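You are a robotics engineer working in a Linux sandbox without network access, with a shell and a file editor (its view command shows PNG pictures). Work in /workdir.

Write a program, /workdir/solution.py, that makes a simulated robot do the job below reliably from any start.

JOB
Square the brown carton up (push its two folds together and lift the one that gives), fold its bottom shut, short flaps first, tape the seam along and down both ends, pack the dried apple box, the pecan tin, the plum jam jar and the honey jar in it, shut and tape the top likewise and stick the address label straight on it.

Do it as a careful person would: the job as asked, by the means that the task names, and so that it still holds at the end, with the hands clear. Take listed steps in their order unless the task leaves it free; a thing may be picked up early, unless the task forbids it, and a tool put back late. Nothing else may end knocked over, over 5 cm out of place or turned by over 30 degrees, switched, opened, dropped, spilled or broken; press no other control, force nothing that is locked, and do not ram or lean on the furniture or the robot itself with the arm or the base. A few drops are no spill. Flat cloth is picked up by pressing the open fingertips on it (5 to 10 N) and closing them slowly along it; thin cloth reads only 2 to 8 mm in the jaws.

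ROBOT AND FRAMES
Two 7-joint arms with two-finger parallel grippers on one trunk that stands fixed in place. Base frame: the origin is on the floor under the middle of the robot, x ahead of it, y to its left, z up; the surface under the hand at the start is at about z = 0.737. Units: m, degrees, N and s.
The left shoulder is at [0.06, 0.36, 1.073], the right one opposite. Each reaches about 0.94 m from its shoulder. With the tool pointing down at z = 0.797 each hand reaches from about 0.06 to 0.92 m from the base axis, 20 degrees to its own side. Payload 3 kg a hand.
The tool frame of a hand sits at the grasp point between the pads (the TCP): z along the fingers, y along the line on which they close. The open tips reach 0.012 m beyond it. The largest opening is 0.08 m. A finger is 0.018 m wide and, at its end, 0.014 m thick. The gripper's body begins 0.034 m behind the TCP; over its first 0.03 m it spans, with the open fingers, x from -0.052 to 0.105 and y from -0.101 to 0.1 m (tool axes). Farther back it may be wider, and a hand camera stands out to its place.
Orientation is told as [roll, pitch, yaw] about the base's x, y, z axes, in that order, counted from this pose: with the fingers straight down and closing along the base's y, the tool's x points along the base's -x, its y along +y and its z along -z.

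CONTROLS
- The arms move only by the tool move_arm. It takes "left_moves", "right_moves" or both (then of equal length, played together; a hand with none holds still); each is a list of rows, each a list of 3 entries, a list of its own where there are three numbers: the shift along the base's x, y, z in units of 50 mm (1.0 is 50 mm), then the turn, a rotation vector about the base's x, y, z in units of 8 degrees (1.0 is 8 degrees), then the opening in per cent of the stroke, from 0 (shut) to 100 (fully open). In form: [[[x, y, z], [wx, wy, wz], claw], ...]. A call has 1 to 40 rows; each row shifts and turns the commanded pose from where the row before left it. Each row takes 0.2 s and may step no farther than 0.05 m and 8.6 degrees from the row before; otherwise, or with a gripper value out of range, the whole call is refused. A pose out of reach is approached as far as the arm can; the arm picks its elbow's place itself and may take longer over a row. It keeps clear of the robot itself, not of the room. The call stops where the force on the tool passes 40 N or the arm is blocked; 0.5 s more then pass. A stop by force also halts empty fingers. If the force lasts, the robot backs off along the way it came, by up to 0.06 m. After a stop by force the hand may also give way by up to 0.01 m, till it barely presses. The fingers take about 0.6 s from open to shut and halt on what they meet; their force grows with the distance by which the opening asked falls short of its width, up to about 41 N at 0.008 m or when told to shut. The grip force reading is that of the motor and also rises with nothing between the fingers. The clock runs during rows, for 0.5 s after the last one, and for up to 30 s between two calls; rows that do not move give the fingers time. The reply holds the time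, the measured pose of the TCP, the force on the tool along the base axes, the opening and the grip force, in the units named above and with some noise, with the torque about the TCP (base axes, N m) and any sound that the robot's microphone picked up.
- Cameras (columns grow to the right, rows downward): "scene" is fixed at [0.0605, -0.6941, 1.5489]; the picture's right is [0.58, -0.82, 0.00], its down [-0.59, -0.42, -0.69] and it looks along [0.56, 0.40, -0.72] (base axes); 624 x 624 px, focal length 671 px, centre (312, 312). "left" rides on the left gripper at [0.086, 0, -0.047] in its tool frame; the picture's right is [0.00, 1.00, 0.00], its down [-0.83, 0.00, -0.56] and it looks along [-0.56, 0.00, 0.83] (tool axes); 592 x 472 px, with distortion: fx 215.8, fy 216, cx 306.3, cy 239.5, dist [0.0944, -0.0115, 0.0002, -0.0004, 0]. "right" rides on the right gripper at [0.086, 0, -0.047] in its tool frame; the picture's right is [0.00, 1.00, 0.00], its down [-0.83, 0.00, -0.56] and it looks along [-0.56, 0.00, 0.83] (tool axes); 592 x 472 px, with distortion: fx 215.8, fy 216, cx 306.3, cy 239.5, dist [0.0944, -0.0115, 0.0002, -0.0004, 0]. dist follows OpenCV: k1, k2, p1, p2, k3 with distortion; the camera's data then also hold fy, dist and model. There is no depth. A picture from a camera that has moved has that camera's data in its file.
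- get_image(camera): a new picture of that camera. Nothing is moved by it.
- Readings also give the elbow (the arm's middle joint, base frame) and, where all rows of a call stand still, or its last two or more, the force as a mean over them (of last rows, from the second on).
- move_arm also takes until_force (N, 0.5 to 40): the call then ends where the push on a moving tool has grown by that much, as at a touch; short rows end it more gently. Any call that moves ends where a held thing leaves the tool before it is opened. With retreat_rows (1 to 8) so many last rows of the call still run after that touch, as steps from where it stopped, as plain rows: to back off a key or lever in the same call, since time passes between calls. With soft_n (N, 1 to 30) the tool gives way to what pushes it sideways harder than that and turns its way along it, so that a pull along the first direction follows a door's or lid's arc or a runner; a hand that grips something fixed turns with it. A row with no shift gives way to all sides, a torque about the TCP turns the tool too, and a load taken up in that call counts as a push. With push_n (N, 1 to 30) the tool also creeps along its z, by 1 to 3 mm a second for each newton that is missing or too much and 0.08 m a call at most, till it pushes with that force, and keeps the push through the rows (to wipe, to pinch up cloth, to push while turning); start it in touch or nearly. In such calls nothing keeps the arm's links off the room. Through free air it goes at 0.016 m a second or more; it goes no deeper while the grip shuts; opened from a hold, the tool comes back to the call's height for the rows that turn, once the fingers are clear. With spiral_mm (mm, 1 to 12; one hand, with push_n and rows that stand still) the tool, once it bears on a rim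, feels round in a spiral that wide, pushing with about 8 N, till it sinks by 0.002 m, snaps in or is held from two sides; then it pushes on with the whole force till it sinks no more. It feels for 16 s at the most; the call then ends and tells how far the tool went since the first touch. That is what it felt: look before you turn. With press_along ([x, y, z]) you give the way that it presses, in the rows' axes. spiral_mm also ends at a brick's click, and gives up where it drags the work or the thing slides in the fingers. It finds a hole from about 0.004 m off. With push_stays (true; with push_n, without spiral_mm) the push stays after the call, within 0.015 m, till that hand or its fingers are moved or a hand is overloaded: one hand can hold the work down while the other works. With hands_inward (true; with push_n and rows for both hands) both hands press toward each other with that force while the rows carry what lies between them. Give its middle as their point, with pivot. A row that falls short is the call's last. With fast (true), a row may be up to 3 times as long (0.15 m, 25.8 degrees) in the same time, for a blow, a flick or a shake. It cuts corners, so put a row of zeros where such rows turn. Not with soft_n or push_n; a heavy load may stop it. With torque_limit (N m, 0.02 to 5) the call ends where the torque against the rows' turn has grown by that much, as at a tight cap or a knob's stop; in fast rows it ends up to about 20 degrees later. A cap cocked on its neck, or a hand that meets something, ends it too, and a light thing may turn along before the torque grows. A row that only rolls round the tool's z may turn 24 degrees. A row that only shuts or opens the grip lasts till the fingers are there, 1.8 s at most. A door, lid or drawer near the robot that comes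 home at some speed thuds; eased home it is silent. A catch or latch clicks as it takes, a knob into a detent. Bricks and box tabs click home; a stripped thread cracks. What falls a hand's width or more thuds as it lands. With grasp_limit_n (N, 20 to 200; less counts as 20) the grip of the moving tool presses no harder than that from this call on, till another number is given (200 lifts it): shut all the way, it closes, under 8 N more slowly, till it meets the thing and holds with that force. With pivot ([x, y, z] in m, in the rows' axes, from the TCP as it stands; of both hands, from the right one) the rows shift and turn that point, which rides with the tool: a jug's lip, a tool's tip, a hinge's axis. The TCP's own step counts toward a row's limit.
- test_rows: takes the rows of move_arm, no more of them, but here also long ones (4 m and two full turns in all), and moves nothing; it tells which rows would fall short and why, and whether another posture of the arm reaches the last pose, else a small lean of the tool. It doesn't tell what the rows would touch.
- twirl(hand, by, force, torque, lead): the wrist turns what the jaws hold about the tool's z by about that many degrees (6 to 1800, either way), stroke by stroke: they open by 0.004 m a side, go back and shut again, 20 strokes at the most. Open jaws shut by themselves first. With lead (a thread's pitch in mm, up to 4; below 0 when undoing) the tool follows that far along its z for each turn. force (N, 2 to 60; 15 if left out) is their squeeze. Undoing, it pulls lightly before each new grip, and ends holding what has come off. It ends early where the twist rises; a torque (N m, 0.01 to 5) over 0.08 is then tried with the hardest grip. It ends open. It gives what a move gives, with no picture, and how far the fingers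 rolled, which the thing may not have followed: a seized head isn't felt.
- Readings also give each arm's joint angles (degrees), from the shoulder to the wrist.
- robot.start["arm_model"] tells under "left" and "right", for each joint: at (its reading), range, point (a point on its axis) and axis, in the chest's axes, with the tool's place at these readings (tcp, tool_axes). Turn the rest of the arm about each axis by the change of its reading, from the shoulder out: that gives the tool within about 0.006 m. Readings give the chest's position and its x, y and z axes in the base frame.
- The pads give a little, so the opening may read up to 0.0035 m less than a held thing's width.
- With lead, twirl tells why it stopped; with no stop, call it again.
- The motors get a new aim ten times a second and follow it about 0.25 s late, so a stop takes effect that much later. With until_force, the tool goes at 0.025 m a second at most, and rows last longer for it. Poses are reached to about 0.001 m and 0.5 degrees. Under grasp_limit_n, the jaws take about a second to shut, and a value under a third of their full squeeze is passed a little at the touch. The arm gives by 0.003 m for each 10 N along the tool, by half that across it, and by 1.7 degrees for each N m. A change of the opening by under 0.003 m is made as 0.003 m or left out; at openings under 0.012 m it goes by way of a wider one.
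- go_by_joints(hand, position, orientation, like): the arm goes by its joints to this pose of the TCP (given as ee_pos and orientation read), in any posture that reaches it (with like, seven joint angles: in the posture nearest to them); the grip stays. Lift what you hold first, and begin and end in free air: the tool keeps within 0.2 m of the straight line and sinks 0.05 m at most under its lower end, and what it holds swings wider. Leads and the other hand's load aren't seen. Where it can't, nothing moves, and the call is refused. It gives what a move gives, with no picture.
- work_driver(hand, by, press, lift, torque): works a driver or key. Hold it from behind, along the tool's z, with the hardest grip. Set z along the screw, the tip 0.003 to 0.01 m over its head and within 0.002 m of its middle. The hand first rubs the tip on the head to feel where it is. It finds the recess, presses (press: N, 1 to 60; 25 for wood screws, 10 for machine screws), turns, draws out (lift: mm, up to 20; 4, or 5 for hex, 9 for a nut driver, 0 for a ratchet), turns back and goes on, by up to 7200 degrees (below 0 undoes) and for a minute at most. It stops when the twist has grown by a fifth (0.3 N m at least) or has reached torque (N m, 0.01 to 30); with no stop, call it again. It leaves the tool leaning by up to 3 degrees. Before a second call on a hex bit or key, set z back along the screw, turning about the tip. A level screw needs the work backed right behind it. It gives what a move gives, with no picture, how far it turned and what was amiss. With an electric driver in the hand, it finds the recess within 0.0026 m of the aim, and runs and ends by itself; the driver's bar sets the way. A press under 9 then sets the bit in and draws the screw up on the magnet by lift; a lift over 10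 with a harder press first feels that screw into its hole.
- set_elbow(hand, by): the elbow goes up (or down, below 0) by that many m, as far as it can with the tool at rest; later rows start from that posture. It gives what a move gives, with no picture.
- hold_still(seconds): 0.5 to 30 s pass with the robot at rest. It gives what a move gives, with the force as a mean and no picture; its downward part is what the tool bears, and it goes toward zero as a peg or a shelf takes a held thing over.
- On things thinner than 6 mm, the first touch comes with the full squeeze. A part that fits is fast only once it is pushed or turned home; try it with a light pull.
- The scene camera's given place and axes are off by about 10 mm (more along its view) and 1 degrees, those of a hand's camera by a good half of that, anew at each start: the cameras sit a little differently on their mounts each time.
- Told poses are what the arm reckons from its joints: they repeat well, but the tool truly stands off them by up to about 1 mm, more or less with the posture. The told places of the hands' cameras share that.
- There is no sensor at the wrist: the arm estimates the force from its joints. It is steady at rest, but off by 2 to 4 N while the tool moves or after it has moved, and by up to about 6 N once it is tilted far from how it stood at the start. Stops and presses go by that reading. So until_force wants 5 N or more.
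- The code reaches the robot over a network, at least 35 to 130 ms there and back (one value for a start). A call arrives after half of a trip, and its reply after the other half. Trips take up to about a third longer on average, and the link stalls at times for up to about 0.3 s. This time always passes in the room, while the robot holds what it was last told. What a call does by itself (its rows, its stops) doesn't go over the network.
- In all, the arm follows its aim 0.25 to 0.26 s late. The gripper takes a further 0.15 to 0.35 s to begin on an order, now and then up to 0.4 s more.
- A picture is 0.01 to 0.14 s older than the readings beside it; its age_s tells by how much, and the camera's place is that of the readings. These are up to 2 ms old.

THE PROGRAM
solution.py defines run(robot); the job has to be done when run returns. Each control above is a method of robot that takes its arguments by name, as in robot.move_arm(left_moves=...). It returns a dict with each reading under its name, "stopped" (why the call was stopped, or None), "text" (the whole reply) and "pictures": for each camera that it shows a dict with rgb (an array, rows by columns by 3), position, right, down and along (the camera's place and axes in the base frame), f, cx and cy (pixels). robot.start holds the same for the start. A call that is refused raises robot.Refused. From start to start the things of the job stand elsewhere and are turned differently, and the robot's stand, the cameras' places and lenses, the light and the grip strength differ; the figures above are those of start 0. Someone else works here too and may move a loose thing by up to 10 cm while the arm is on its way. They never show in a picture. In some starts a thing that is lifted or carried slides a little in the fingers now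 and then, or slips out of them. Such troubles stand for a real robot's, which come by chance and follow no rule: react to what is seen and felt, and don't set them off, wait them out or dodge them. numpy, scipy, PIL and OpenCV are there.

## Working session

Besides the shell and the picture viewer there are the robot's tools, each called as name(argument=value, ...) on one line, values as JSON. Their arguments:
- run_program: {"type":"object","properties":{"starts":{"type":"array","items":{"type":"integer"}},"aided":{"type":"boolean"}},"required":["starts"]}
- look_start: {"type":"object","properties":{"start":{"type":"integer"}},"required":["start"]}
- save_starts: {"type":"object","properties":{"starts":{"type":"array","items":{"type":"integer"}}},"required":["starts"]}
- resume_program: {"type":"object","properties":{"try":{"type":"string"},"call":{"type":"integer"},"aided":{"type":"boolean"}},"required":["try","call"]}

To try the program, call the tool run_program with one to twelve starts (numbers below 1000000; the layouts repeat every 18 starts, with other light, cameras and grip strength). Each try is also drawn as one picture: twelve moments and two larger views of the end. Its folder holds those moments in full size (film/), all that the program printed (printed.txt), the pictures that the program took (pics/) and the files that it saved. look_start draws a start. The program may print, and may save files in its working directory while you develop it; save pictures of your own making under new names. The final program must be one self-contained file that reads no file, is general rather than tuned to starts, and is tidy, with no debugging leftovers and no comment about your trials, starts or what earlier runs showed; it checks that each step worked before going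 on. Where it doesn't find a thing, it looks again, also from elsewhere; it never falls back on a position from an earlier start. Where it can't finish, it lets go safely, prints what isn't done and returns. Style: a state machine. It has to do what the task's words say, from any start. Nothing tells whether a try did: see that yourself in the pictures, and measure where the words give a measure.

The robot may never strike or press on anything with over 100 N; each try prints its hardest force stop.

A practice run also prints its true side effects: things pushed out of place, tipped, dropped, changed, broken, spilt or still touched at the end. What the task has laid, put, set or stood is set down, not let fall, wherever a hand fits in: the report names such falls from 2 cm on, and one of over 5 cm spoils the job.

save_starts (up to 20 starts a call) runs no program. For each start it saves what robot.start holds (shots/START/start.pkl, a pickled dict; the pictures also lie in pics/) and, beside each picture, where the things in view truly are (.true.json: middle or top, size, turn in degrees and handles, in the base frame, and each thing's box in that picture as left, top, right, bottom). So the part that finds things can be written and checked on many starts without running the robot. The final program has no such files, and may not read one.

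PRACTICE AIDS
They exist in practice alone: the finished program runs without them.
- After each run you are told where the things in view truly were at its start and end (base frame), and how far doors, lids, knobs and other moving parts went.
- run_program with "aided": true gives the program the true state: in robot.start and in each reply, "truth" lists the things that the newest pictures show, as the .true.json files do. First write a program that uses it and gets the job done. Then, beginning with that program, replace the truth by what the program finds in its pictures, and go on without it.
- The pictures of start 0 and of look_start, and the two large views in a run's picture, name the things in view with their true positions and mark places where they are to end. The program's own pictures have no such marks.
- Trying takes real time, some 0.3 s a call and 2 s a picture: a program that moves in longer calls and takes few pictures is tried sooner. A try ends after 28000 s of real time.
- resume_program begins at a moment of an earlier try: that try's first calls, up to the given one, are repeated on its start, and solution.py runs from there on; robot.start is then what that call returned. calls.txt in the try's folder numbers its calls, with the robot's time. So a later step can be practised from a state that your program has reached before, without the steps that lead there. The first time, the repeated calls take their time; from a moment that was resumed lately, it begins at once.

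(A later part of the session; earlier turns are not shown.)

```bash
cd /workdir && cat src/c_vision.py; cat tools/build.sh tools/l.sh tools/ed.py; ls; ls runs | tail -12
```

```text
# --------------------------------------------------------------------------- pictures

CAMERA_AT = vec(0.086, 0, -0.047)
CAMERA_AXES = rot(Y, -34.1) @ rot(Z, 90)
TABLE_HUE, CARD_HUE = vec(-0.25, 0.07), vec(0.19, -0.51)


def hues(rgb):
    """Log red/green and log blue/green: the colour without its brightness."""
    level = np.log(rgb + 4.0)
    return level[..., ::2] - level[..., 1:2]


class Camera:
    """What is learnt about one hand camera: its mount's error and its colour cast."""

    def __init__(self):
        self.mount = np.zeros(6)
        self.gain = np.ones(3, np.float32)
        self.table_hue = None

    def balance(self, rgb, valid):
        """Take the colour cast from a picture that is mostly table and card."""
        hue = hues(cv2.blur(rgb, (5, 5)))[valid & (rgb.mean(2) > 70)]
        found = []
        for usual in (TABLE_HUE, CARD_HUE):
            near = hue[np.linalg.norm(hue - usual, axis=1) < 0.28]
            if len(near) < 500:
                raise Trouble("the table and the carton are not in view")
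            count, a, b = np.histogram2d(*near.T, bins=28)
            i, j = np.unravel_index(cv2.GaussianBlur(count, (0, 0), 1).argmax(), count.shape)
            found.append(np.median(near[np.linalg.norm(near - (a[i], b[j]), axis=1) < 0.08], 0))
        cast = (found[0] - TABLE_HUE + found[1] - CARD_HUE) / 2
        self.gain = np.exp(-np.float32([cast[0], 0, cast[1]]))
        self.table_hue = found[0] - cast


class View:
    """One undistorted picture of a hand camera, sorted into colours."""

    def __init__(self, camera, picture, hand_pose, opening):
        self.camera = camera
        self.told_place = np.array(picture["position"], float)
        told = np.array([picture[k] for k in ("right", "down", "along")], float).T
        self.told_axes = Rotation.from_matrix(told).as_matrix()
        self.focal = vec(picture["f"], picture.get("fy", picture["f"]))
        self.centre = vec(picture["cx"], picture["cy"])
        lens = np.array([[self.focal[0], 0, self.centre[0]], [0, self.focal[1], self.centre[1]], [0, 0, 1]])
        raw = np.asarray(picture["rgb"], np.float32)
        self.size = raw.shape[1::-1]
        maps = cv2.initUndistortRectifyMap(lens, vec(*picture.get("dist", [0] * 5)), None, lens, self.size, cv2.CV_32F)
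        rgb = np.clip(cv2.remap(raw, *maps, cv2.INTER_CUBIC), 0, 255)
        framed = cv2.erode(cv2.remap(np.ones(raw.shape[:2], np.uint8), *maps, cv2.INTER_NEAREST), np.ones((5, 5)))
        self.valid = (framed > 0) & ~self.cover(self.fingers(hand_pose, opening))
        if camera.table_hue is None:
            camera.balance(rgb, self.valid)
        self.rgb = rgb * camera.gain
        self.colours = self.sort_colours()

    @staticmethod
    def fingers(hand_pose, opening):
        place, axes = hand_pose
        parts = []
        for s in (1, -1):
            rings = [[(x, s * (opening / 2 + y), z) for x in (-0.016, 0.016) for y in (-0.006, thick)]
                     for z, thick in ((0.019, 0.021), (-0.05, 0.04))]
            parts.append(np.array(rings) @ axes.T + place)
        return parts

    def sort_colours(self):
        sharp, soft = (cv2.GaussianBlur(self.rgb, (0, 0), blur) for blur in (0.8, 2.5))
        off_table, off_card = (np.linalg.norm(hues(sharp) - h, axis=2) for h in (self.camera.table_hue, CARD_HUE))
        plain = self.valid & ((off_table < 0.06) | (off_card < 0.1))
        level = np.percentile(sharp.mean(2)[plain], 70) if plain.sum() > 2000 else 135.0

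        def polar(rgb):
            a, b = np.moveaxis(hues(rgb), 2, 0)
            return np.degrees(np.arctan2(b, a)), np.hypot(a, b), rgb.mean(2) / level

        def tinted(image, first, last, weakest, darkest):
            return ((image[0] - first) % 360 < last - first) & (image[1] > weakest) & (image[2] > darkest)

        sharp, soft = polar(sharp), polar(soft)
        _, strength, light = sharp
        white = (strength < np.minimum(0.2, 1.5 * off_table)) & (light > min(1.2, 205 / level))
        cream = tinted(soft, -112, -62, 0.12, min(1.25, 200 / level))
        colours = {
            "table": (off_table < 0.15) & (light > 0.3) & (light < 1.5) & ~white,
            "card": tinted(sharp, -88, -52, 0.28, 0.15) & (strength < 0.85),
            "orange": tinted(sharp, -92, -50, 0.76, 0.15),
            "red": tinted(sharp, -35, 25, 0.5, 0.3),
            "green": tinted(sharp, -158, -112, 0.3, 0.2),
            "blue": tinted(sharp, 112, 156, 0.4, 0.15) & (off_table > 0.2),
            "pink": tinted(soft, -45, 25, 0.1, 0.9) & (soft[1] < 0.6),
            "cream": cream,
            "white": white,
            "dark": light < 0.55,
        }
        return {name: mask & self.valid for name, mask in colours.items()}

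    def mask(self, names):
        """Pixels of any of the named colours; 'not' before them gives all others."""
        words = names.split()
        hit = np.any([self.colours[w] for w in words if w != "not"], axis=0)
        return self.valid & ~hit if words[0] == "not" else hit

    def pose(self):
        mount = self.camera.mount
        return self.told_place + self.told_axes @ mount[:3], self.told_axes @ matrix(mount[3:])

    def project(self, points):
        place, axes = self.pose()
        local = (points - place) @ axes
        return local[..., :2] / np.maximum(local[..., 2:], 0.01) * self.focal + self.centre

    def ground(self, pixels, height):
        """Where the rays through these pixels meet the level at that height."""
        place, axes = self.pose()
        flat = (np.asarray(pixels, float) - self.centre) / self.focal
        rays = np.concatenate([flat, np.ones_like(flat[..., :1])], -1) @ axes.T
        return place + rays * (height - place[2]) / np.minimum(rays[..., 2:], -0.05)

    def cover(self, solid):
        """The pixels that the solid would cover."""
        image = np.zeros(self.size[::-1], np.uint8)
        for part in solid:
            corners = np.round(16 * self.project(part.reshape(-1, 3))).astype(np.int32)
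            cv2.fillConvexPoly(image, cv2.convexHull(corners), 1, shift=4)
        return image > 0

    def lookup(self, image, pixels):
        """The image's values at these pixels, zero outside it."""
        x, y = np.moveaxis(np.rint(pixels).astype(np.int32), -1, 0)
        inside = (x >= 0) & (y >= 0) & (x < self.size[0]) & (y < self.size[1])
        return image[y * inside, x * inside] * inside


# --------------------------------------------------------------------------- model fitting

def corners_of(solid):
    return np.concatenate([part.reshape(-1, 3) for part in solid])


def outline(view, solid, spacing=5.0):
    """Points of the solid's outline: (corner, corner, share) each, their pixels and outward normals."""
    first, second, start = [], [], 0
    for part in solid:
        k = part.shape[1]
        ring = np.arange(k) + start
        first += [ring, ring + k, ring]
        second += [np.roll(ring, -1), np.roll(ring, -1) + k, ring + k]
        start += 2 * k
    first, second = np.concatenate(first), np.concatenate(second)
    corners = corners_of(solid)
    flat = view.project(corners)
    run = flat[second] - flat[first]
    length = np.linalg.norm(run, axis=1)
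    count = np.clip(np.round(length / spacing), 0, 60).astype(int)
    edge = np.repeat(np.arange(len(count)), count)
    share = ((np.arange(len(edge)) - np.repeat(np.cumsum(count) - count, count) + 0.5) / count[edge])[:, None]
    pixels = view.project(corners[first[edge]] * (1 - share) + corners[second[edge]] * share)
    normals = run[edge, ::-1] * (1, -1) / length[edge, None]
    free = np.ones((2, len(edge)), bool)
    probes = np.array([pixels + 0.05 * normals, pixels - 0.05 * normals])
    for part in solid:
        hull = cv2.convexHull(view.project(part.reshape(-1, 3)).astype(np.float32))[:, 0].astype(float)
        inward = (np.roll(hull, -1, 0) - hull)[:, ::-1] * (-1, 1)
        free &= ~(probes @ inward.T > (hull * inward).sum(1)).all(2)
    normals *= np.where(free[0], 1, -1)[:, None]
    cover = view.cover(solid)
    keep = (free[0] ^ free[1]) & view.lookup(view.valid & ~cover, pixels + 4 * normals)
    keep &= view.lookup(view.valid & cover, pixels - 4 * normals)
    return (first[edge][keep], second[edge][keep], share[keep]), pixels[keep], normals[keep]


def find_edges(view, pixels, normals, inner, outer, reach):
    """How far along each normal the inner colours give way to the outer ones (nan: nowhere)."""
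    if not len(pixels):
        return np.zeros(0)
    steps = np.arange(-reach - 5, reach + 6)
    lines = pixels[:, None] + steps[None, :, None] * normals[:, None]
    is_in, is_out = (view.lookup(view.mask(names), lines).astype(float) for names in (inner, outer))
    at = np.arange(5, len(steps) - 5)
    score = sum(is_in[:, at - k] for k in range(1, 5)) * sum(is_out[:, at + k] for k in range(1, 5)) / 16
    best = (score - 0.2 * (steps[at] / reach) ** 2).argmax(1)
    rows = np.arange(len(pixels))
    near = lines[rows[:, None], best[:, None] + np.arange(1, 10)].astype(np.float32)
    profile = cv2.remap(view.rgb, near[..., 0], near[..., 1], cv2.INTER_LINEAR)
    inside, outside = profile[:, :2].mean(1), profile[:, -2:].mean(1)
    grey = outside / (np.linalg.norm(outside, axis=1, keepdims=True) + 1e-6)
    change = inside - outside
    change -= 0.85 * grey * (change * grey).sum(1, keepdims=True)
    drop = np.maximum(-np.diff((profile * change[:, None]).sum(2)), 0) ** 2
    fine = (drop * (np.arange(8) - 3.5)).sum(1) / (drop.sum(1) + 1e-6)
    return np.where(score[rows, best] >= 0.5, steps[at][best] + fine, np.nan)


def fit(views, model, guess, slack, inner, outer="table", reaches=(10, 5, 3)):
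    """Adjust the numbers of a model, each within about its slack, to the outlines in the views.

    Returns them and the share of the outline that was found where the model has it.
    """
    guess, slack = np.array(guess, float), np.array(slack, float)
    shift = np.zeros(len(guess))
    for reach in reaches:
        solid = model(guess + shift * slack)
        marks, total = [], 0
        for view in views:
            (i, j, share), pixels, normals = outline(view, solid)
            offset = find_edges(view, pixels, normals, inner, outer, reach)
            ok = np.isfinite(offset)
            total += len(ok)
            marks.append((view, i[ok], j[ok], share[ok], normals[ok], (pixels * normals).sum(1)[ok] + offset[ok]))

        def misses(s):
            corners = corners_of(model(guess + s * slack))
            return np.concatenate([(v.project(corners[i] * (1 - t) + corners[j] * t) * n).sum(1) - seen
                                   for v, i, j, t, n, seen in marks])

        here = misses(shift)
        slope = np.array([(misses(shift + 0.01 * e) - here) / 0.01 for e in np.eye(len(shift))]).T
        for scale in np.geomspace(reach / 2, max(0.6, reach / 6), 6):
            weighted = slope.T / (1 + (here / scale) ** 2)
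            shift -= np.linalg.solve(weighted @ slope + 2 * np.eye(len(shift)), weighted @ here + 2 * shift)
            here = misses(shift)
    fit.debug = here  #DEV
    return guess + shift * slack, (np.abs(here) < 1.5).sum() / max(total, 20)


def scores(views, probes, poses, height):
    """How well each pose (x, y, yaw) puts the probes (points, colours, weight) on their colours."""
    total = np.zeros(len(poses))
    c, s = cos(poses[:, 2:]), sin(poses[:, 2:])
    for points, names, weight in probes:
        x, y, z = np.asarray(points, float).reshape(-1, 3).T
        world = np.stack([poses[:, :1] + c * x - s * y, poses[:, 1:2] + s * x + c * y, height + z + 0 * c], -1)
        hits = seen = 0
        for view in views:
            code = view.lookup(view.valid + view.mask(names).astype(np.uint8), view.project(world))
            hits, seen = hits + (code > 1).sum(1), seen + (code > 0).sum(1)
        total += weight * hits / np.maximum(seen, 0.7 * len(x))
    return total


def grid(*axes):
    return np.stack(np.meshgrid(*axes, indexing="ij"), -1).reshape(-1, len(axes)).astype(float)


def span(middle, half, step):
    return middle + np.arange(-round(half / step), round(half / step) + 1) * step


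def search(views, probes, poses, height):
    score = scores(views, probes, poses, height)
    return poses[score.argmax()], score.max()


def frame(length, width, z, count=5):
    """Points round a rectangle."""
    along, across = np.linspace(-1, 1, count) * 0.8, (-1, 1)
    return np.vstack([grid(along, across, [0]), grid(across, along, [0])]) * (length / 2, width / 2, 0) + Z * z


def circle(radius, z):
    return drum(radius, 0, z=z)[0, ::2]

#!/bin/bash
# build.sh final | build.sh dev [STOP=state] [MAXT=n] [from=rundir:state[:k]]
cd /workdir; cat src/[a-y]_*.py | grep -v '#DEV' > solution.py
[ "$1" = final ] && exit
cat src/[a-y]_*.py > solution.py
cat src/z_dev.py >> solution.py; shift
for a in "$@"; do case $a in
 STOP=*) echo "STOP='${a#STOP=}'" >> solution.py;;
 MAXT=*) echo $a >> solution.py;;
 +*) cat ${a#+} >> solution.py;;
 from=*) IFS=: read d s k <<< "${a#from=}"; l=$(grep " $s " runs/$d/states.txt | sed -n "${k:-1}p"); set -- $l; echo "RESUME=($1,'$2','$3')" >> solution.py; echo resume $d call $1;;
esac; done
python3 -c "import ast;ast.parse(open('solution.py').read())"
#!/bin/bash
# l.sh run start [from-state] [to-state]  : compact log
f=/workdir/runs/$1_start$2/log.txt
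awk -v a="== $3" -v b="== ${4:-ZZZ}" 'index($0,a)==1{p=1} index($0,b)==1{exit} p' $f | grep -v -E '^#[0-9]+ (pic|>look|>park|park|lift|release|>take|>put) ' | sed -E 's/ (lw|rw|bw)8[0-9]//g; s/ t90//; s/ w80//g' | cut -c1-${W:-260}
"""usage: from ed import *; rep(file, old, new); fn(file, name, newtext) replaces a def/class block"""
import re,glob
def _p(f): return glob.glob('/workdir/src/%s_*.py'%f)[0] if len(f)==1 else f
def rep(f,a,b,n=1):
    p=_p(f); s=open(p).read()
    assert s.count(a)>=1, 'missing in %s: %s'%(f,a[:70])
    assert n==0 or s.count(a)==n, '%d times: %s'%(s.count(a),a[:70])
    open(p,'w').write(s.replace(a,b))
def fn(f,name,new):
    p=_p(f); L=open(p).read().split('\n')
    idx=[i for i,l in enumerate(L) if re.match(r'( {4})?(def|class) %s\b'%name,l)]
    assert len(idx)==1,(name,idx)
    i=idx[0]; ind=len(L[i])-len(L[i].lstrip()); j=i+1
    while j<len(L) and (not L[j].strip() or len(L[j])-len(L[j].lstrip())>ind): j+=1
    if new.strip():
        while not L[j-1].strip(): j-=1
        L[i:j]=new.strip('\n').split('\n')
    else: L[i:j]=[]
    open(p,'w').write('\n'.join(L))
data
exp
pics
runs
shots
solution.py
src
start0
tools
view
053_start3
054_start3
055_start3
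056_start3
057_start3
058_start3
059_start0
059_start1
059_start14
059_start15
059_start17
059_start6
```

```bash
cd /workdir && for s in 0 1 14; do echo "#### $s"; awk '/== square/{p=1} /== stand/{exit} p' runs/059_start$s/log.txt | grep -v -E '^#[0-9]+ (pic|>look) ' | cut -c1-220 | head -60; done
```

```text
#### 0
== square @71 t146 real139
   see carton 0.556,-0.271,-98.557 [2.4] trust 0.93 err -1,1 | lw2
#75 >open_tube L 590,-52,811 F-1,0,-0 w40 | R 522,-491,813 F0,-3,-2 w40 lw2  
#76 open_tube L 587,-53,752 F-1,-0,1 w40 | R 524,-490,754 F0,0,-2 w40 lw2  
#77 fold R 526,-469,752 F-1,-12,1 w40 e5 lw2  
#78 fold R 526,-462,772 F-2,-22,-0 w40 e4 lw8  
#79 fold R 530,-447,833 F-2,-12,2 w40 e5 lw30  
#80 open_tube L 584,-81,751 F2,11,-1 w40 | R 527,-464,859 F-2,-13,3 w40 lw40  
#81 open_tube L 580,-110,752 F2,11,-2 w40 | R 526,-472,880 F-0,-10,4 w40 lw51  
#82 open_tube L 577,-129,753 F0,11,-1 w40 | R 526,-468,897 F-1,-10,8 w40 lw61  
#83 open_tube L 577,-131,767 F-1,8,-1 w40 | R 530,-442,910 F-5,-8,8 w40 lw75  
#84 open_tube L 578,-125,768 F1,11,2 w40 M-0.6,-0.2,-0.1 | R 536,-406,919 F-3,-10,11 w40   
#85 open_tube R 536,-406,919 F-2,-11,19 w40   
#86 open_tube L 583,-78,849 F-1,-1,0 w40 e6 lw28  
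#87 >park L 369,500,1101 F-0,-1,0 w40 lw28  
#88 park L 370,500,1100 F-0,-1,0 w40 lw28  
#89 shear_tube R 556,-266,769 F-2,-0,0 w40 e101 lw3  
TROUBLE square the right hand did not get where it was sent
#90 back_off R 559,-249,803 F-1,-0,-4 w40 lw3  
#91 >park R 390,-641,1100 F-0,1,-1 w40   
#92 park R 390,-641,1100 F-0,1,-1 w40   
== square @92 t192 real193
   see carton 0.558,-0.255,-97.609 [3.4] trust 0.97 err -1,0 | lw3
#96 >open_tube L 588,-36,812 F-1,0,1 w40 | R 529,-475,812 F-0,-1,-1 w40 lw3  
#97 open_tube L 587,-36,751 F-0,-0,1 w40 M-0.0,-0.4,0.2 | R 529,-476,753 F-2,0,-1 w40 lw3  
#98 fold R 530,-454,752 F-1,-14,-0 w40 e5 lw2  
#99 fold R 533,-447,775 F-5,-25,1 w40 e4 lw10  
#100 fold R 536,-431,832 F-2,-11,2 w40 e6 lw31  
#101 open_tube L 584,-64,751 F1,15,1 w40 | R 532,-447,858 F-1,-8,2 w40 lw41  
#102 open_tube L 578,-96,752 F2,10,-0 w40 | R 532,-458,880 F-1,-9,5 w40 lw52  
#103 open_tube L 578,-114,752 F0,8,-2 w40 | R 532,-452,897 F0,-7,6 w40 lw62  
#104 open_tube L 577,-116,767 F0,5,-0 w40 | R 535,-427,908 F2,-7,8 w40 lw77  
#105 open_tube L 577,-110,768 F-0,4,-1 w40 | R 540,-392,917 F-2,-7,6 w40 lw92  
#106 open_tube R 541,-390,912 F-2,-6,15 w40 e6 lw94  
#107 open_tube L 582,-60,849 F-1,-1,-1 w40 e4   
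#108 >park L 370,500,1100 F-0,-2,0 w40   
#109 park L 369,500,1100 F-0,0,1 w40   
#110 shear_tube R 561,-255,855 F-1,-13,26 w40 M0.7,-0.3,-0.1 e16 lw135  
#111 square L 370,500,1100 F-0,0,1 w40 | R 560,-254,855 F0,-9,16 w40 M0.7,-0.3,-0.1 lw135  
#112 square R 535,-415,911 F-1,-1,-1 w40 e6 lw92  
#113 lift R 535,-415,961 F-1,-0,-3 w40 lw92  
== square @113 t248 real258
   see carton 0.563,-0.226,-97.778 [92.5] trust 0.75 err -2,0 yaw 0.2 | lw92
#### 1
== square @62 t130 real126
   see carton 0.600,-0.351,-81.523 [2.] trust 0.78 err -0,1 yaw -0.5 | lw2
#66 >open_tube L 568,-131,820 F2,-1,-0 w40 | R 633,-570,821 F2,-0,2 w40 lw2 c588,-268,746 y-81 t0 
#67 open_tube L 568,-132,760 F1,-0,1 w40 | R 634,-571,761 F-1,0,2 w40 lw2 c588,-268,746 y-81 t0 
#68 fold R 629,-550,761 F2,-13,1 w40 e6 lw2 c586,-256,747 y-82 t0 
#69 fold R 629,-546,771 F0,0,1 w40 e13 lw2 c586,-254,746 y-82 t0 !! stopped in row 5 (left hand): the force on the tool passed its limit at 40 N (the readings are from after the stop); the commanded pose is now the measu
TROUBLE square stopped in row 5 (left hand): the force on the tool passed its limit at 40 N (the readings are from after the stop); the commanded pose is now the measured one
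#70 back_off L 569,-124,797 F2,-1,1 w40 lw2 c586,-254,746 y-82 t0 
#71 back_off R 628,-539,809 F0,-2,1 w40 lw2 c586,-254,746 y-82 t0 
#72 >park L 370,499,1101 F2,-1,0 w40 lw2 c586,-254,746 y-82 t0 
#73 >park R 390,-640,1101 F0,-2,2 w40  c586,-254,746 y-82 t0 
== square @73 t154 real150
   see carton 0.598,-0.337,-81.920 [2.] trust 0.77 err -0,1 yaw 0.1 | lw2
#77 >open_tube L 566,-117,820 F1,-0,-0 w40 | R 628,-556,820 F-0,-1,1 w40 lw2 c586,-254,746 y-82 t0 
#78 open_tube L 567,-118,759 F1,-0,1 w40 | R 629,-557,761 F1,-0,3 w40 lw2 c586,-254,746 y-82 t0 
#79 fold R 625,-536,761 F2,-13,2 w40 e6 lw2 c585,-241,746 y-82 t0 
#80 fold R 624,-530,783 F7,-25,2 w40 M-0.0,0.5,0.1 e6 lw9 c585,-237,746 y-82 t0 
#81 fold R 624,-512,840 F1,-15,6 w40 e5 lw29 c586,-239,746 y-82 t0 
#82 open_tube L 570,-147,758 F-1,17,-1 w40 | R 625,-530,867 F3,-14,10 w40 lw39 c588,-276,746 y-82 t0 
#83 open_tube L 576,-175,760 F0,15,-1 w40 | R 627,-537,889 F1,-12,10 w40 lw51 c594,-306,748 y-82 t1 
#84 open_tube L 578,-194,762 F-0,14,-0 w40 M0.3,0.3,0.2 | R 626,-534,905 F2,-10,14 w40 lw61 c596,-326,749 y-82 t2 
#85 open_tube L 577,-196,776 F-2,12,-1 w40 | R 622,-508,918 F0,-8,16 w40 lw76 c596,-328,758 y-82 t6 
#86 open_tube L 578,-191,778 F-2,16,1 w40 M-0.7,-0.3,-0.1 | R 617,-473,926 F1,-13,18 w40  c597,-329,759 y-82 t6 
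#87 open_tube R 617,-473,927 F3,-12,19 w40  c597,-329,759 y-82 t6 
#88 open_tube L 567,-144,857 F1,-1,1 w40 e7 lw84 c596,-328,746 y-81 t0 
#89 >park L 369,499,1099 F-0,-1,1 w40 lw28 c586,-264,746 y-82 t0 
#90 park L 370,500,1100 F2,0,1 w40 lw28 c586,-264,746 y-82 t0 
#91 shear_tube R 596,-331,776 F1,-1,1 w40 e102 lw2 c584,-255,746 y-81 t0 
TROUBLE square the right hand did not get where it was sent
#92 back_off R 594,-314,808 F1,1,0 w40 lw2 c584,-255,746 y-81 t0 
#93 >park R 390,-641,1101 F0,-1,2 w40  c584,-255,746 y-81 t0 
#94 park R 390,-640,1100 F1,-1,1 w40  c584,-255,746 y-81 t0 
== square @94 t204 real206
   see carton 0.597,-0.337,-81.048 [2.5] trust 0.82 err -1,1 yaw -0.0 | lw2
#98 >open_tube L 562,-118,819 F0,-1,1 w40 | R 631,-556,821 F2,-1,0 w40 lw2 c584,-255,746 y-81 t0 
#99 open_tube L 562,-119,760 F1,-2,1 w40 | R 633,-556,762 F-1,-1,1 w40 lw2 c584,-255,746 y-81 t0 
#100 fold R 627,-537,760 F1,-14,2 w40 e6 lw2 c581,-242,746 y-81 t0 
#101 fold R 626,-530,784 F5,-26,5 w40 e6 lw10 c582,-238,746 y-81 t0 
#102 fold R 626,-511,841 F5,-16,9 w40 e6 lw30 c583,-241,746 y-81 t0 
#103 open_tube L 568,-147,759 F-2,20,4 w40 | R 627,-530,866 F2,-15,12 w40 lw40 c586,-276,746 y-81 t0 
#104 open_tube L 571,-176,758 F-1,19,-1 w40 | R 629,-538,888 F1,-14,13 w40 lw51 c590,-307,746 y-81 t0 
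#105 open_tube L 575,-196,762 F-2,16,-1 w40 | R 628,-534,905 F1,-10,15 w40 lw62 c594,-328,749 y-81 t1 
#106 open_tube L 575,-198,775 F-0,11,-0 w40 | R 624,-507,918 F1,-9,19 w40 lw77 c595,-330,757 y-81 t5 
#107 open_tube L 574,-192,777 F0,13,0 w40 M-0.6,-0.1,-0.1 | R 618,-473,925 F3,-11,18 w40 M-0.3,0.4,0.2  c595,-330,758 y-81 t5 
#108 open_tube R 618,-473,926 F2,-11,18 w40 M-0.3,0.4,0.2  c595,-331,757 y-81 t5 
#109 open_tube L 564,-145,857 F1,-2,0 w40 e7 lw29 c584,-251,746 y-81 t0 
#110 >park L 370,500,1100 F2,-1,1 w40 lw29 c584,-251,746 y-81 t0 
#111 park L 370,500,1100 F-0,-1,-0 w40 lw29 c584,-251,746 y-81 t0 
#112 shear_tube R 596,-332,779 F1,0,1 w40 e100 lw3 c583,-233,746 y-82 t0 
TROUBLE square the right hand did not get where it was sent
END square t248 real251
#### 14
== square @54 t111 real102
   see carton 0.491,-0.373,-91.866 [2.] trust 0.76 err -0,1 yaw 0.1 | lw2
#58 >open_tube L 498,-150,822 F-0,0,-2 w40 | R 483,-594,824 F1,-0,-1 w40 lw2 c494,-289,750 y-92 t0 
#59 open_tube L 497,-152,763 F0,-0,-1 w40 | R 484,-595,765 F0,-0,1 w40 lw2 c494,-289,750 y-92 t0 
#60 fold R 484,-574,764 F0,-14,1 w40 e6 lw2 c494,-276,750 y-92 t0 
#61 fold R 484,-567,785 F0,-29,1 w40 e5 lw9 c496,-272,750 y-92 t0 
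#62 fold R 486,-549,844 F0,-15,5 w40 e6 lw30 c495,-275,750 y-92 t0 
#63 open_tube L 497,-180,762 F-1,19,1 w40 | R 484,-568,870 F0,-14,9 w40 lw39 c492,-311,750 y-92 t0 
#64 open_tube L 496,-210,761 F1,17,-4 w40 | R 484,-576,892 F2,-13,13 w40 lw50 c491,-342,750 y-92 t0 
#65 open_tube L 495,-230,764 F-0,15,-4 w40 | R 484,-571,909 F2,-11,16 w40 lw62 c490,-363,752 y-92 t1 
#66 open_tube L 496,-231,780 F0,12,-3 w40 | R 485,-545,921 F1,-10,19 w40 lw76 c491,-364,761 y-92 t5 
#67 open_tube L 496,-225,780 F0,15,-2 w40 M-1.1,-0.3,0.1 | R 486,-510,930 F1,-10,20 w40  c491,-365,761 y-92 t6 
#68 open_tube R 486,-510,930 F-0,-10,20 w40  c491,-365,761 y-92 t5 
#69 open_tube L 493,-178,861 F0,-0,-3 w40 e7 lw74 c490,-332,750 y-91 t0 
#70 >park L 370,500,1100 F1,-2,-2 w40 lw27 c489,-292,750 y-91 t0 
#71 park L 370,500,1100 F1,-0,-1 w40 lw27 c489,-292,750 y-91 t0 
#72 shear_tube R 489,-367,779 F0,-0,2 w40 e103 lw2 c488,-280,750 y-90 t0 
TROUBLE square the right hand did not get where it was sent
#73 back_off R 489,-350,812 F2,-1,-1 w40 lw2 c488,-280,750 y-90 t0 
#74 >park R 391,-640,1100 F1,-1,0 w40  c488,-280,750 y-90 t0 
#75 park R 390,-640,1100 F1,-1,0 w40  c488,-280,750 y-90 t0 
== square @75 t158 real160
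   see carton 0.487,-0.364,-90.046 [2.6] trust 0.65 err -1,1 yaw -0.0 | lw2
#79 >open_tube L 487,-142,823 F0,-0,-2 w40 | R 487,-585,824 F0,0,0 w40 lw2 c488,-280,750 y-90 t0 
#80 open_tube L 487,-143,762 F0,-0,-1 w40 | R 487,-586,765 F1,-0,-1 w40 lw2 c488,-280,750 y-90 t0 
#81 fold R 486,-565,763 F2,-14,0 w40 e6 lw2 c487,-267,750 y-90 t0 
#82 fold R 486,-558,786 F-1,-27,5 w40 e5 lw10 c488,-263,750 y-90 t0 
#83 fold R 487,-541,843 F3,-13,5 w40 e5 lw30 c487,-266,750 y-90 t0 
#84 open_tube L 487,-171,761 F0,18,-1 w40 | R 487,-558,871 F0,-13,8 w40 lw41 c486,-303,750 y-90 t0 
#85 open_tube L 487,-201,763 F-0,18,-2 w40 | R 487,-568,891 F-0,-12,11 w40 M0.4,-0.3,-0.1 lw51 c486,-333,751 y-90 t1 
#86 open_tube L 488,-221,765 F-2,14,-3 w40 | R 487,-563,908 F-1,-8,13 w40 lw62 c487,-354,753 y-90 t1 
#87 open_tube L 486,-223,778 F2,11,-4 w40 M-0.2,-0.1,0.4 | R 488,-537,920 F-1,-8,13 w40 lw77 c486,-357,761 y-90 t5 
#88 open_tube L 487,-219,780 F-1,10,-3 w40 M-0.8,-0.2,0.3 | R 486,-501,929 F-2,-7,14 w40 lw92 c485,-363,761 y-90 t5 
#89 open_tube R 486,-501,929 F-4,-7,18 w40 lw92 c486,-363,761 y-90 t6 
#90 open_tube L 486,-166,861 F1,-0,-2 w40 e3 lw30 c486,-281,750 y-90 t0 
#91 >park L 369,501,1100 F1,-1,-4 w40 lw30 c486,-281,750 y-90 t0 
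#92 park L 371,500,1100 F-1,-1,-3 w40 lw30 c486,-281,750 y-90 t0 
#93 shear_tube R 486,-359,792 F0,1,2 w40 e90 lw7 c487,-265,750 y-91 t0 
TROUBLE square the right hand did not get where it was sent
#94 back_off R 486,-342,825 F2,-0,0 w40 lw7 c487,-265,750 y-91 t0 
#95 >park R 390,-640,1101 F-0,0,-0 w40  c487,-265,750 y-91 t0 
#96 park R 390,-640,1100 F1,-1,-0 w40  c487,-265,750 y-91 t0 
== square @96 t210 real216
   see carton 0.485,-0.348,-90.993 [7.4] trust 0.65 err -1,1 yaw 0.0 | lw7
#100 >open_tube L 489,-126,823 F-1,-0,-2 w40 | R 482,-574,839 F0,-2,-1 w40 lw7 c487,-265,750 y-91 t0 
#101 open_tube L 488,-128,762 F-0,0,-1 w40 | R 480,-575,780 F0,-1,-1 w40 lw7 c487,-265,750 y-91 t0 
#102 fold R 481,-550,779 F0,-11,2 w40 e3 lw7 c488,-254,750 y-91 t0 
#103 fold R 482,-530,843 F2,-8,3 w40 lw29 c488,-255,750 y-91 t0 
#104 open_tube L 488,-156,762 F-1,10,-3 w40 | R 481,-544,871 F-0,-6,5 w40 lw40 c486,-288,750 y-91 t0 
#105 open_tube L 488,-186,763 F1,12,-3 w40 | R 481,-553,891 F-0,-9,9 w40 lw50 c486,-318,751 y-91 t1 
#106 open_tube L 488,-206,764 F0,11,-2 w40 | R 482,-549,909 F1,-6,8 w40 lw61 c486,-339,752 y-91 t1 
#107 open_tube L 487,-207,778 F0,9,-4 w40 | R 482,-521,922 F1,-8,13 w40 lw76 c486,-340,760 y-91 t5 
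#108 open_tube L 488,-201,780 F0,11,-3 w40 M-0.8,-0.1,0.1 | R 482,-487,930 F4,-10,12 w40  c486,-342,762 y-91 t6 
#109 open_tube R 482,-487,930 F0,-10,18 w40  c486,-342,762 y-91 t6 
#110 open_tube L 486,-152,860 F-0,0,-2 w40 e4 lw27 c486,-267,750 y-91 t0 
#111 >park L 370,500,1100 F-1,-0,-0 w40 lw27 c486,-267,750 y-91 t0 
#112 park L 370,500,1100 F-0,0,-2 w40 lw27 c486,-267,750 y-91 t0 
#113 shear_tube R 483,-345,790 F0,-1,0 w40 e92 lw6 c487,-256,750 y-92 t0 
TROUBLE square the right hand did not get where it was sent
END square t251 real258
```

```bash
cd /workdir && for s in 6 17; do echo "#### $s"; awk '/== square/{p=1} /== stand/{exit} p' runs/059_start$s/log.txt | grep -v -E '^#[0-9]+ (pic|>look) ' | cut -c1-250 | head -26; done; grep -E "see |table" runs/059_start6/log.txt | head -30; ls runs/059_start6 runs/059_start6/film | head -40
```

```text
#### 6
== square @64 t130 real126
   see carton 0.468,-0.246,-77.623 [1.8] trust 0.73 err 1,-1 yaw -0.6 | lw2
#68 >open_tube L 421,-30,811 F-2,1,-1 w40 | R 516,-463,812 F1,0,0 w40 lw2 c449,-162,738 y-77 t0 
#69 open_tube L 421,-30,751 F-1,0,2 w40 | R 517,-463,754 F1,-0,1 w40 lw2 c449,-162,738 y-77 t0 
#70 fold R 510,-443,752 F3,-12,4 w40 e5 lw2 c448,-152,739 y-78 t0 
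#71 fold R 510,-436,773 F5,-24,2 w40 e4 lw8 c448,-147,738 y-78 t0 
#72 fold R 506,-420,832 F2,-14,4 w40 M0.2,0.3,-0.3 e5 lw29 c448,-151,738 y-78 t0 
#73 open_tube L 423,-41,750 F-3,4,1 w40 e17 | R 509,-429,845 F-1,-3,0 w40 e15 lw34 c451,-168,739 y-77 t0 !! stopped in row 4 (left hand): the force on the tool passed its limit at 54 N (the readings are from after the stop); the commanded pose is now
TROUBLE square stopped in row 4 (left hand): the force on the tool passed its limit at 54 N (the readings are from after the stop); the commanded pose is now the measured one
#74 back_off L 424,-38,789 F-2,4,-4 w40 lw39 c451,-164,762 y-78 t8 
#75 back_off R 506,-416,882 F-1,-4,0 w40 lw44 c451,-165,769 y-78 t4 
#76 >park L 368,499,1100 F-1,2,-1 w40  c449,-143,738 y-78 t0 
#77 park L 370,500,1100 F-2,0,0 w40  c449,-143,738 y-78 t0 
#78 >park R 391,-641,1100 F1,-1,0 w40  c449,-143,738 y-78 t0 
#79 park R 390,-640,1100 F0,-0,-0 w40  c449,-143,738 y-78 t0 
== square @79 t159 real162
   see carton 0.467,-0.226,-78.520 [2.] trust 0.76 err 0,-0 yaw -0.5 | lw2
#83 >open_tube L 423,-9,811 F-1,1,-0 w40 | R 511,-444,812 F-1,1,1 w40 lw2 c449,-143,738 y-78 t0 
#84 open_tube L 423,-9,750 F-1,3,0 w40 | R 511,-444,754 F0,-0,1 w40 lw2 c449,-143,738 y-78 t0 
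#85 fold R 507,-424,752 F3,-11,3 w40 e5 lw2 c449,-131,739 y-79 t0 
#86 fold R 505,-417,774 F4,-23,3 w40 e5 lw9 c448,-127,738 y-79 t0 
#87 fold R 502,-401,831 F2,-13,6 w40 e5 lw29 c448,-131,738 y-79 t0 
#88 open_tube L 426,-27,750 F-1,4,-1 w40 e12 | R 504,-413,850 F-0,-2,-0 w40 e10 lw36 c452,-154,739 y-79 t0 !! stopped in row 4 (left hand): the force on the tool passed its limit at 43 N (the readings are from after the stop); the commanded pose is n
TROUBLE square stopped in row 4 (left hand): the force on the tool passed its limit at 43 N (the readings are from after the stop); the commanded pose is now the measured one
#89 back_off L 426,-25,789 F-1,5,-3 w40 lw41 c450,-152,760 y-80 t9 
#90 back_off R 502,-398,886 F0,-3,0 w40 lw47 c446,-155,765 y-81 t9 
#### 17
== square @117 t239 real218
   see carton 0.438,-0.275,-90.724 [2.2] trust 0.63 err 1,-1 yaw 0.3 | lw2
#124 >open_tube L 441,-53,815 F-1,-2,1 w40 | R 434,-497,816 F-0,-0,0 w40 lw2 c438,-189,742 y-91 t0 
#125 open_tube L 440,-53,754 F1,-0,-1 w40 | R 434,-496,756 F-0,1,1 w40 lw2 c438,-189,742 y-91 t0 
#126 fold R 436,-475,756 F0,-15,4 w40 e5 lw2 c440,-177,742 y-91 t0 
#127 fold R 435,-469,777 F1,-25,2 w40 e4 lw9 c440,-173,742 y-91 t0 
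#128 fold R 436,-452,836 F1,-16,5 w40 e5 lw30 c440,-177,742 y-91 t0 
#129 open_tube L 441,-82,754 F0,14,-1 w40 | R 435,-470,862 F1,-13,8 w40 lw40 c439,-213,743 y-91 t0 
#130 open_tube L 440,-111,756 F-0,14,-1 w40 | R 436,-477,884 F1,-12,9 w40 M-0.0,-0.6,-0.2 lw51 c439,-243,744 y-91 t1 
#131 open_tube L 440,-131,757 F-0,15,-1 w40 | R 435,-474,901 F1,-11,13 w40 M0.1,-0.5,-0.2 lw62 c438,-264,745 y-91 t2 
#132 open_tube L 439,-132,771 F-1,13,-3 w40 | R 436,-446,914 F-1,-10,17 w40 M0.4,-0.5,-0.2 lw77 c438,-265,754 y-91 t5 
#133 open_tube L 440,-127,773 F-1,18,-0 w40 M-1.2,-0.1,-0.1 | R 436,-412,922 F-1,-13,20 w40 M0.1,-0.4,-0.2  c439,-266,754 y-91 t6 
#134 open_tube R 437,-411,922 F1,-11,18 w40 M0.1,-0.5,-0.1  c439,-270,754 y-91 t6 
#135 open_tube L 438,-78,852 F1,0,-1 w40 e5 lw28 c436,-191,742 y-90 t0 
#136 >park L 370,499,1100 F-0,-1,1 w40  c436,-191,742 y-90 t0 
#137 park L 370,500,1100 F-0,-0,-0 w40  c436,-191,742 y-90 t0 
#138 shear_tube R 437,-270,783 F1,1,-0 w40 e91 lw6 c435,-182,742 y-89 t0 
TROUBLE square the right hand did not get where it was sent
#139 back_off R 438,-253,816 F-2,-1,-1 w40 lw6 c435,-182,742 y-89 t0 
#140 >park R 390,-640,1098 F0,1,0 w40  c435,-182,742 y-89 t0 
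== square @140 t289 real276
   see carton 0.436,-0.266,-89.288 [6.6] trust 0.47 err 0,0 | lw6
#144 >open_tube L 432,-44,815 F-0,-1,0 w40 | R 439,-492,829 F-1,0,1 w40 lw6  
#145 open_tube L 434,-45,755 F0,-1,0 w40 | R 438,-492,770 F-1,1,2 w40 lw6  
#146 fold R 438,-469,769 F0,-8,1 w40 e4 lw6  
#147 fold R 438,-448,836 F-1,-8,3 w40 M0.1,-0.5,-0.1 lw29  
   see leaflet 0.777,-0.199,19.692 trust 0.81 shape0 err -2,-0 -0.3
   see tape gun 0.633,-0.556,22.224 trust 0.83 shape0 err 1,-1 0.2
   see address label 0.599,0.122,11.526 trust 0.95 shape0 err 2,-0 0.5
   see dried apple box 0.347,0.190,91.337 trust 0.94 shape0 err 3,-1 0.3
   see pecan tin 0.449,0.236,109.969 trust 0.70 shape0 err 1,-1 -1.0
   see plum jam jar 0.494,0.058,-1.506 trust 0.89 shape0 err 1,-0 0.0
   see honey jar 0.395,0.026,-0.254 trust 0.96 shape0 err 1,-0 0.0
#20 >feel_table R 640,-180,780 F0,0,0 w0 lw2  
#21 feel_table R 640,-180,762 F0,1,1 w0 lw2  
#22 feel_table R 640,-180,749 F0,1,1 w0 e13 lw2  !! stopped in row 13 (right hand): the force on the tool changed by as much as was asked; the commanded pose now lies on the row's line, as far along as the tool got
#23 feel_table R 640,-180,749 F-6,-2,11 w0 lw2  
   table seen 1.8 felt -0.4
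   see leaflet 0.777,-0.201,19.710 trust 0.80 shape0 err -1,-2 -0.3
   see tape gun 0.632,-0.556,22.075 trust 0.83 shape0 err 0,-1 0.1
   see address label 0.598,0.122,11.440 trust 0.95 shape0 err 1,-0 0.4
   see dried apple box 0.346,0.190,91.234 trust 0.93 shape0 err 2,-1 0.2
   see pecan tin 0.449,0.236,110.346 trust 0.72 shape0 err 1,-1 -0.7
   see plum jam jar 0.494,0.058,-1.362 trust 0.89 shape0 err 1,-0 0.0
   see honey jar 0.395,0.026,-0.204 trust 0.96 shape0 err 1,-0 0.0
   see carton 0.483,-0.261,-70.018 [] trust 0.77 err -0,0 yaw -0.0 | lw2
   see dried apple box 0.346,0.190,90.985 trust 0.90 shape0 err 2,-1 -0.0
   see pecan tin 0.449,0.237,110.569 trust 0.89 shape0 err 1,0 -0.4
   see plum jam jar 0.493,0.058,-0.334 trust 0.89 shape0 err 0,-0 0.0
   see honey jar 0.394,0.027,0.323 trust 1.00 shape0 err -0,1 0.0
   see honey jar 0.395,0.027,-1.284 trust 0.80 shape0 err 1,1 0.0
   see dried apple box 0.346,0.191,91.294 trust 0.89 shape0 err 2,0 0.3
   see pecan tin 0.449,0.238,110.095 trust 0.77 shape0 err 1,1 -0.9
   see plum jam jar 0.493,0.058,0.100 trust 0.92 shape0 err 0,0 0.0
   see honey jar 0.640,-0.059,-0.140 trust 0.94 shape0 err 1,-1 0.0
   see carton 0.468,-0.261,-72.991 [] trust 0.71 err 0,-0 yaw 0.0 | lw2
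runs/059_start6:
calls.txt
film
film.png
log.txt
pics
printed.txt
shots.pkl
solution.py
states.txt

runs/059_start6/film:
00_0s.png
01_20s.png
02_36s.png
03_56s.png
04_80s.png
05_94s.png
06_113s.png
07_130s.png
08_154s.png
09_183s.png
10_205s.png
11_231s.png
```

```bash
cd /workdir && grep -n "pic" runs/059_start6/log.txt | tail -8; cat tools/sh.py; sed -n 70,76p runs/059_start6/calls.txt | cut -c1-400; python3 tools/sh.py runs/059_start6 2 1.3 66 67 81 82 2>&1 | tail -3
```

```text
96:#62 pic right
99:#64 pic left
106:#66 pic left
107:#67 pic right
124:#81 pic left
125:#82 pic right
141:#95 pic left
142:#96 pic right
"""sh.py RUN cols scale n n n ... : sheet of raw shots"""
import sys,pickle,cv2,numpy as np
out={}
with open('/workdir/runs/%s/shots.pkl'%sys.argv[1],'rb') as f:
    while True:
        try: s=pickle.load(f); out[s['n']]=s
        except EOFError: break
cols,scale=int(sys.argv[2]),float(sys.argv[3]); ns=[int(a) if int(a)>0 else list(out)[int(a)] for a in sys.argv[4:]] or list(out)
ims=[cv2.putText(cv2.imdecode(out[n]['pic']['rgb'],1),str(n),(5,25),0,.8,(255,255,0),2) for n in ns]; ims+=[ims[0]*0]*(-len(ims)%cols)
m=np.vstack([np.hstack(ims[i:i+cols]) for i in range(0,len(ims),cols)])
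cv2.imwrite('/workdir/view/m.png',cv2.resize(m,None,fx=scale,fy=scale,interpolation=cv2.INTER_AREA)[...,::-1])
70 140.7 s move_arm
71 142.4 s move_arm
72 144.4 s move_arm
73 145.7 s move_arm
74 146.8 s move_arm
75 148.0 s move_arm
76 152.6 s move_arm
    with open('/workdir/runs/%s/shots.pkl'%sys.argv[1],'rb') as f:
         ~~~~^^^^^^^^^^^^^^^^^^^^^^^^^^^^^^^^^^^^^^^^^^^^^^^
FileNotFoundError: [Errno 2] No such file or directory: '/workdir/runs/runs/059_start6/shots.pkl'
```

```bash
cd /workdir && python3 tools/sh.py 059_start6 2 1.2 66 67
```

```text
(no output)
```

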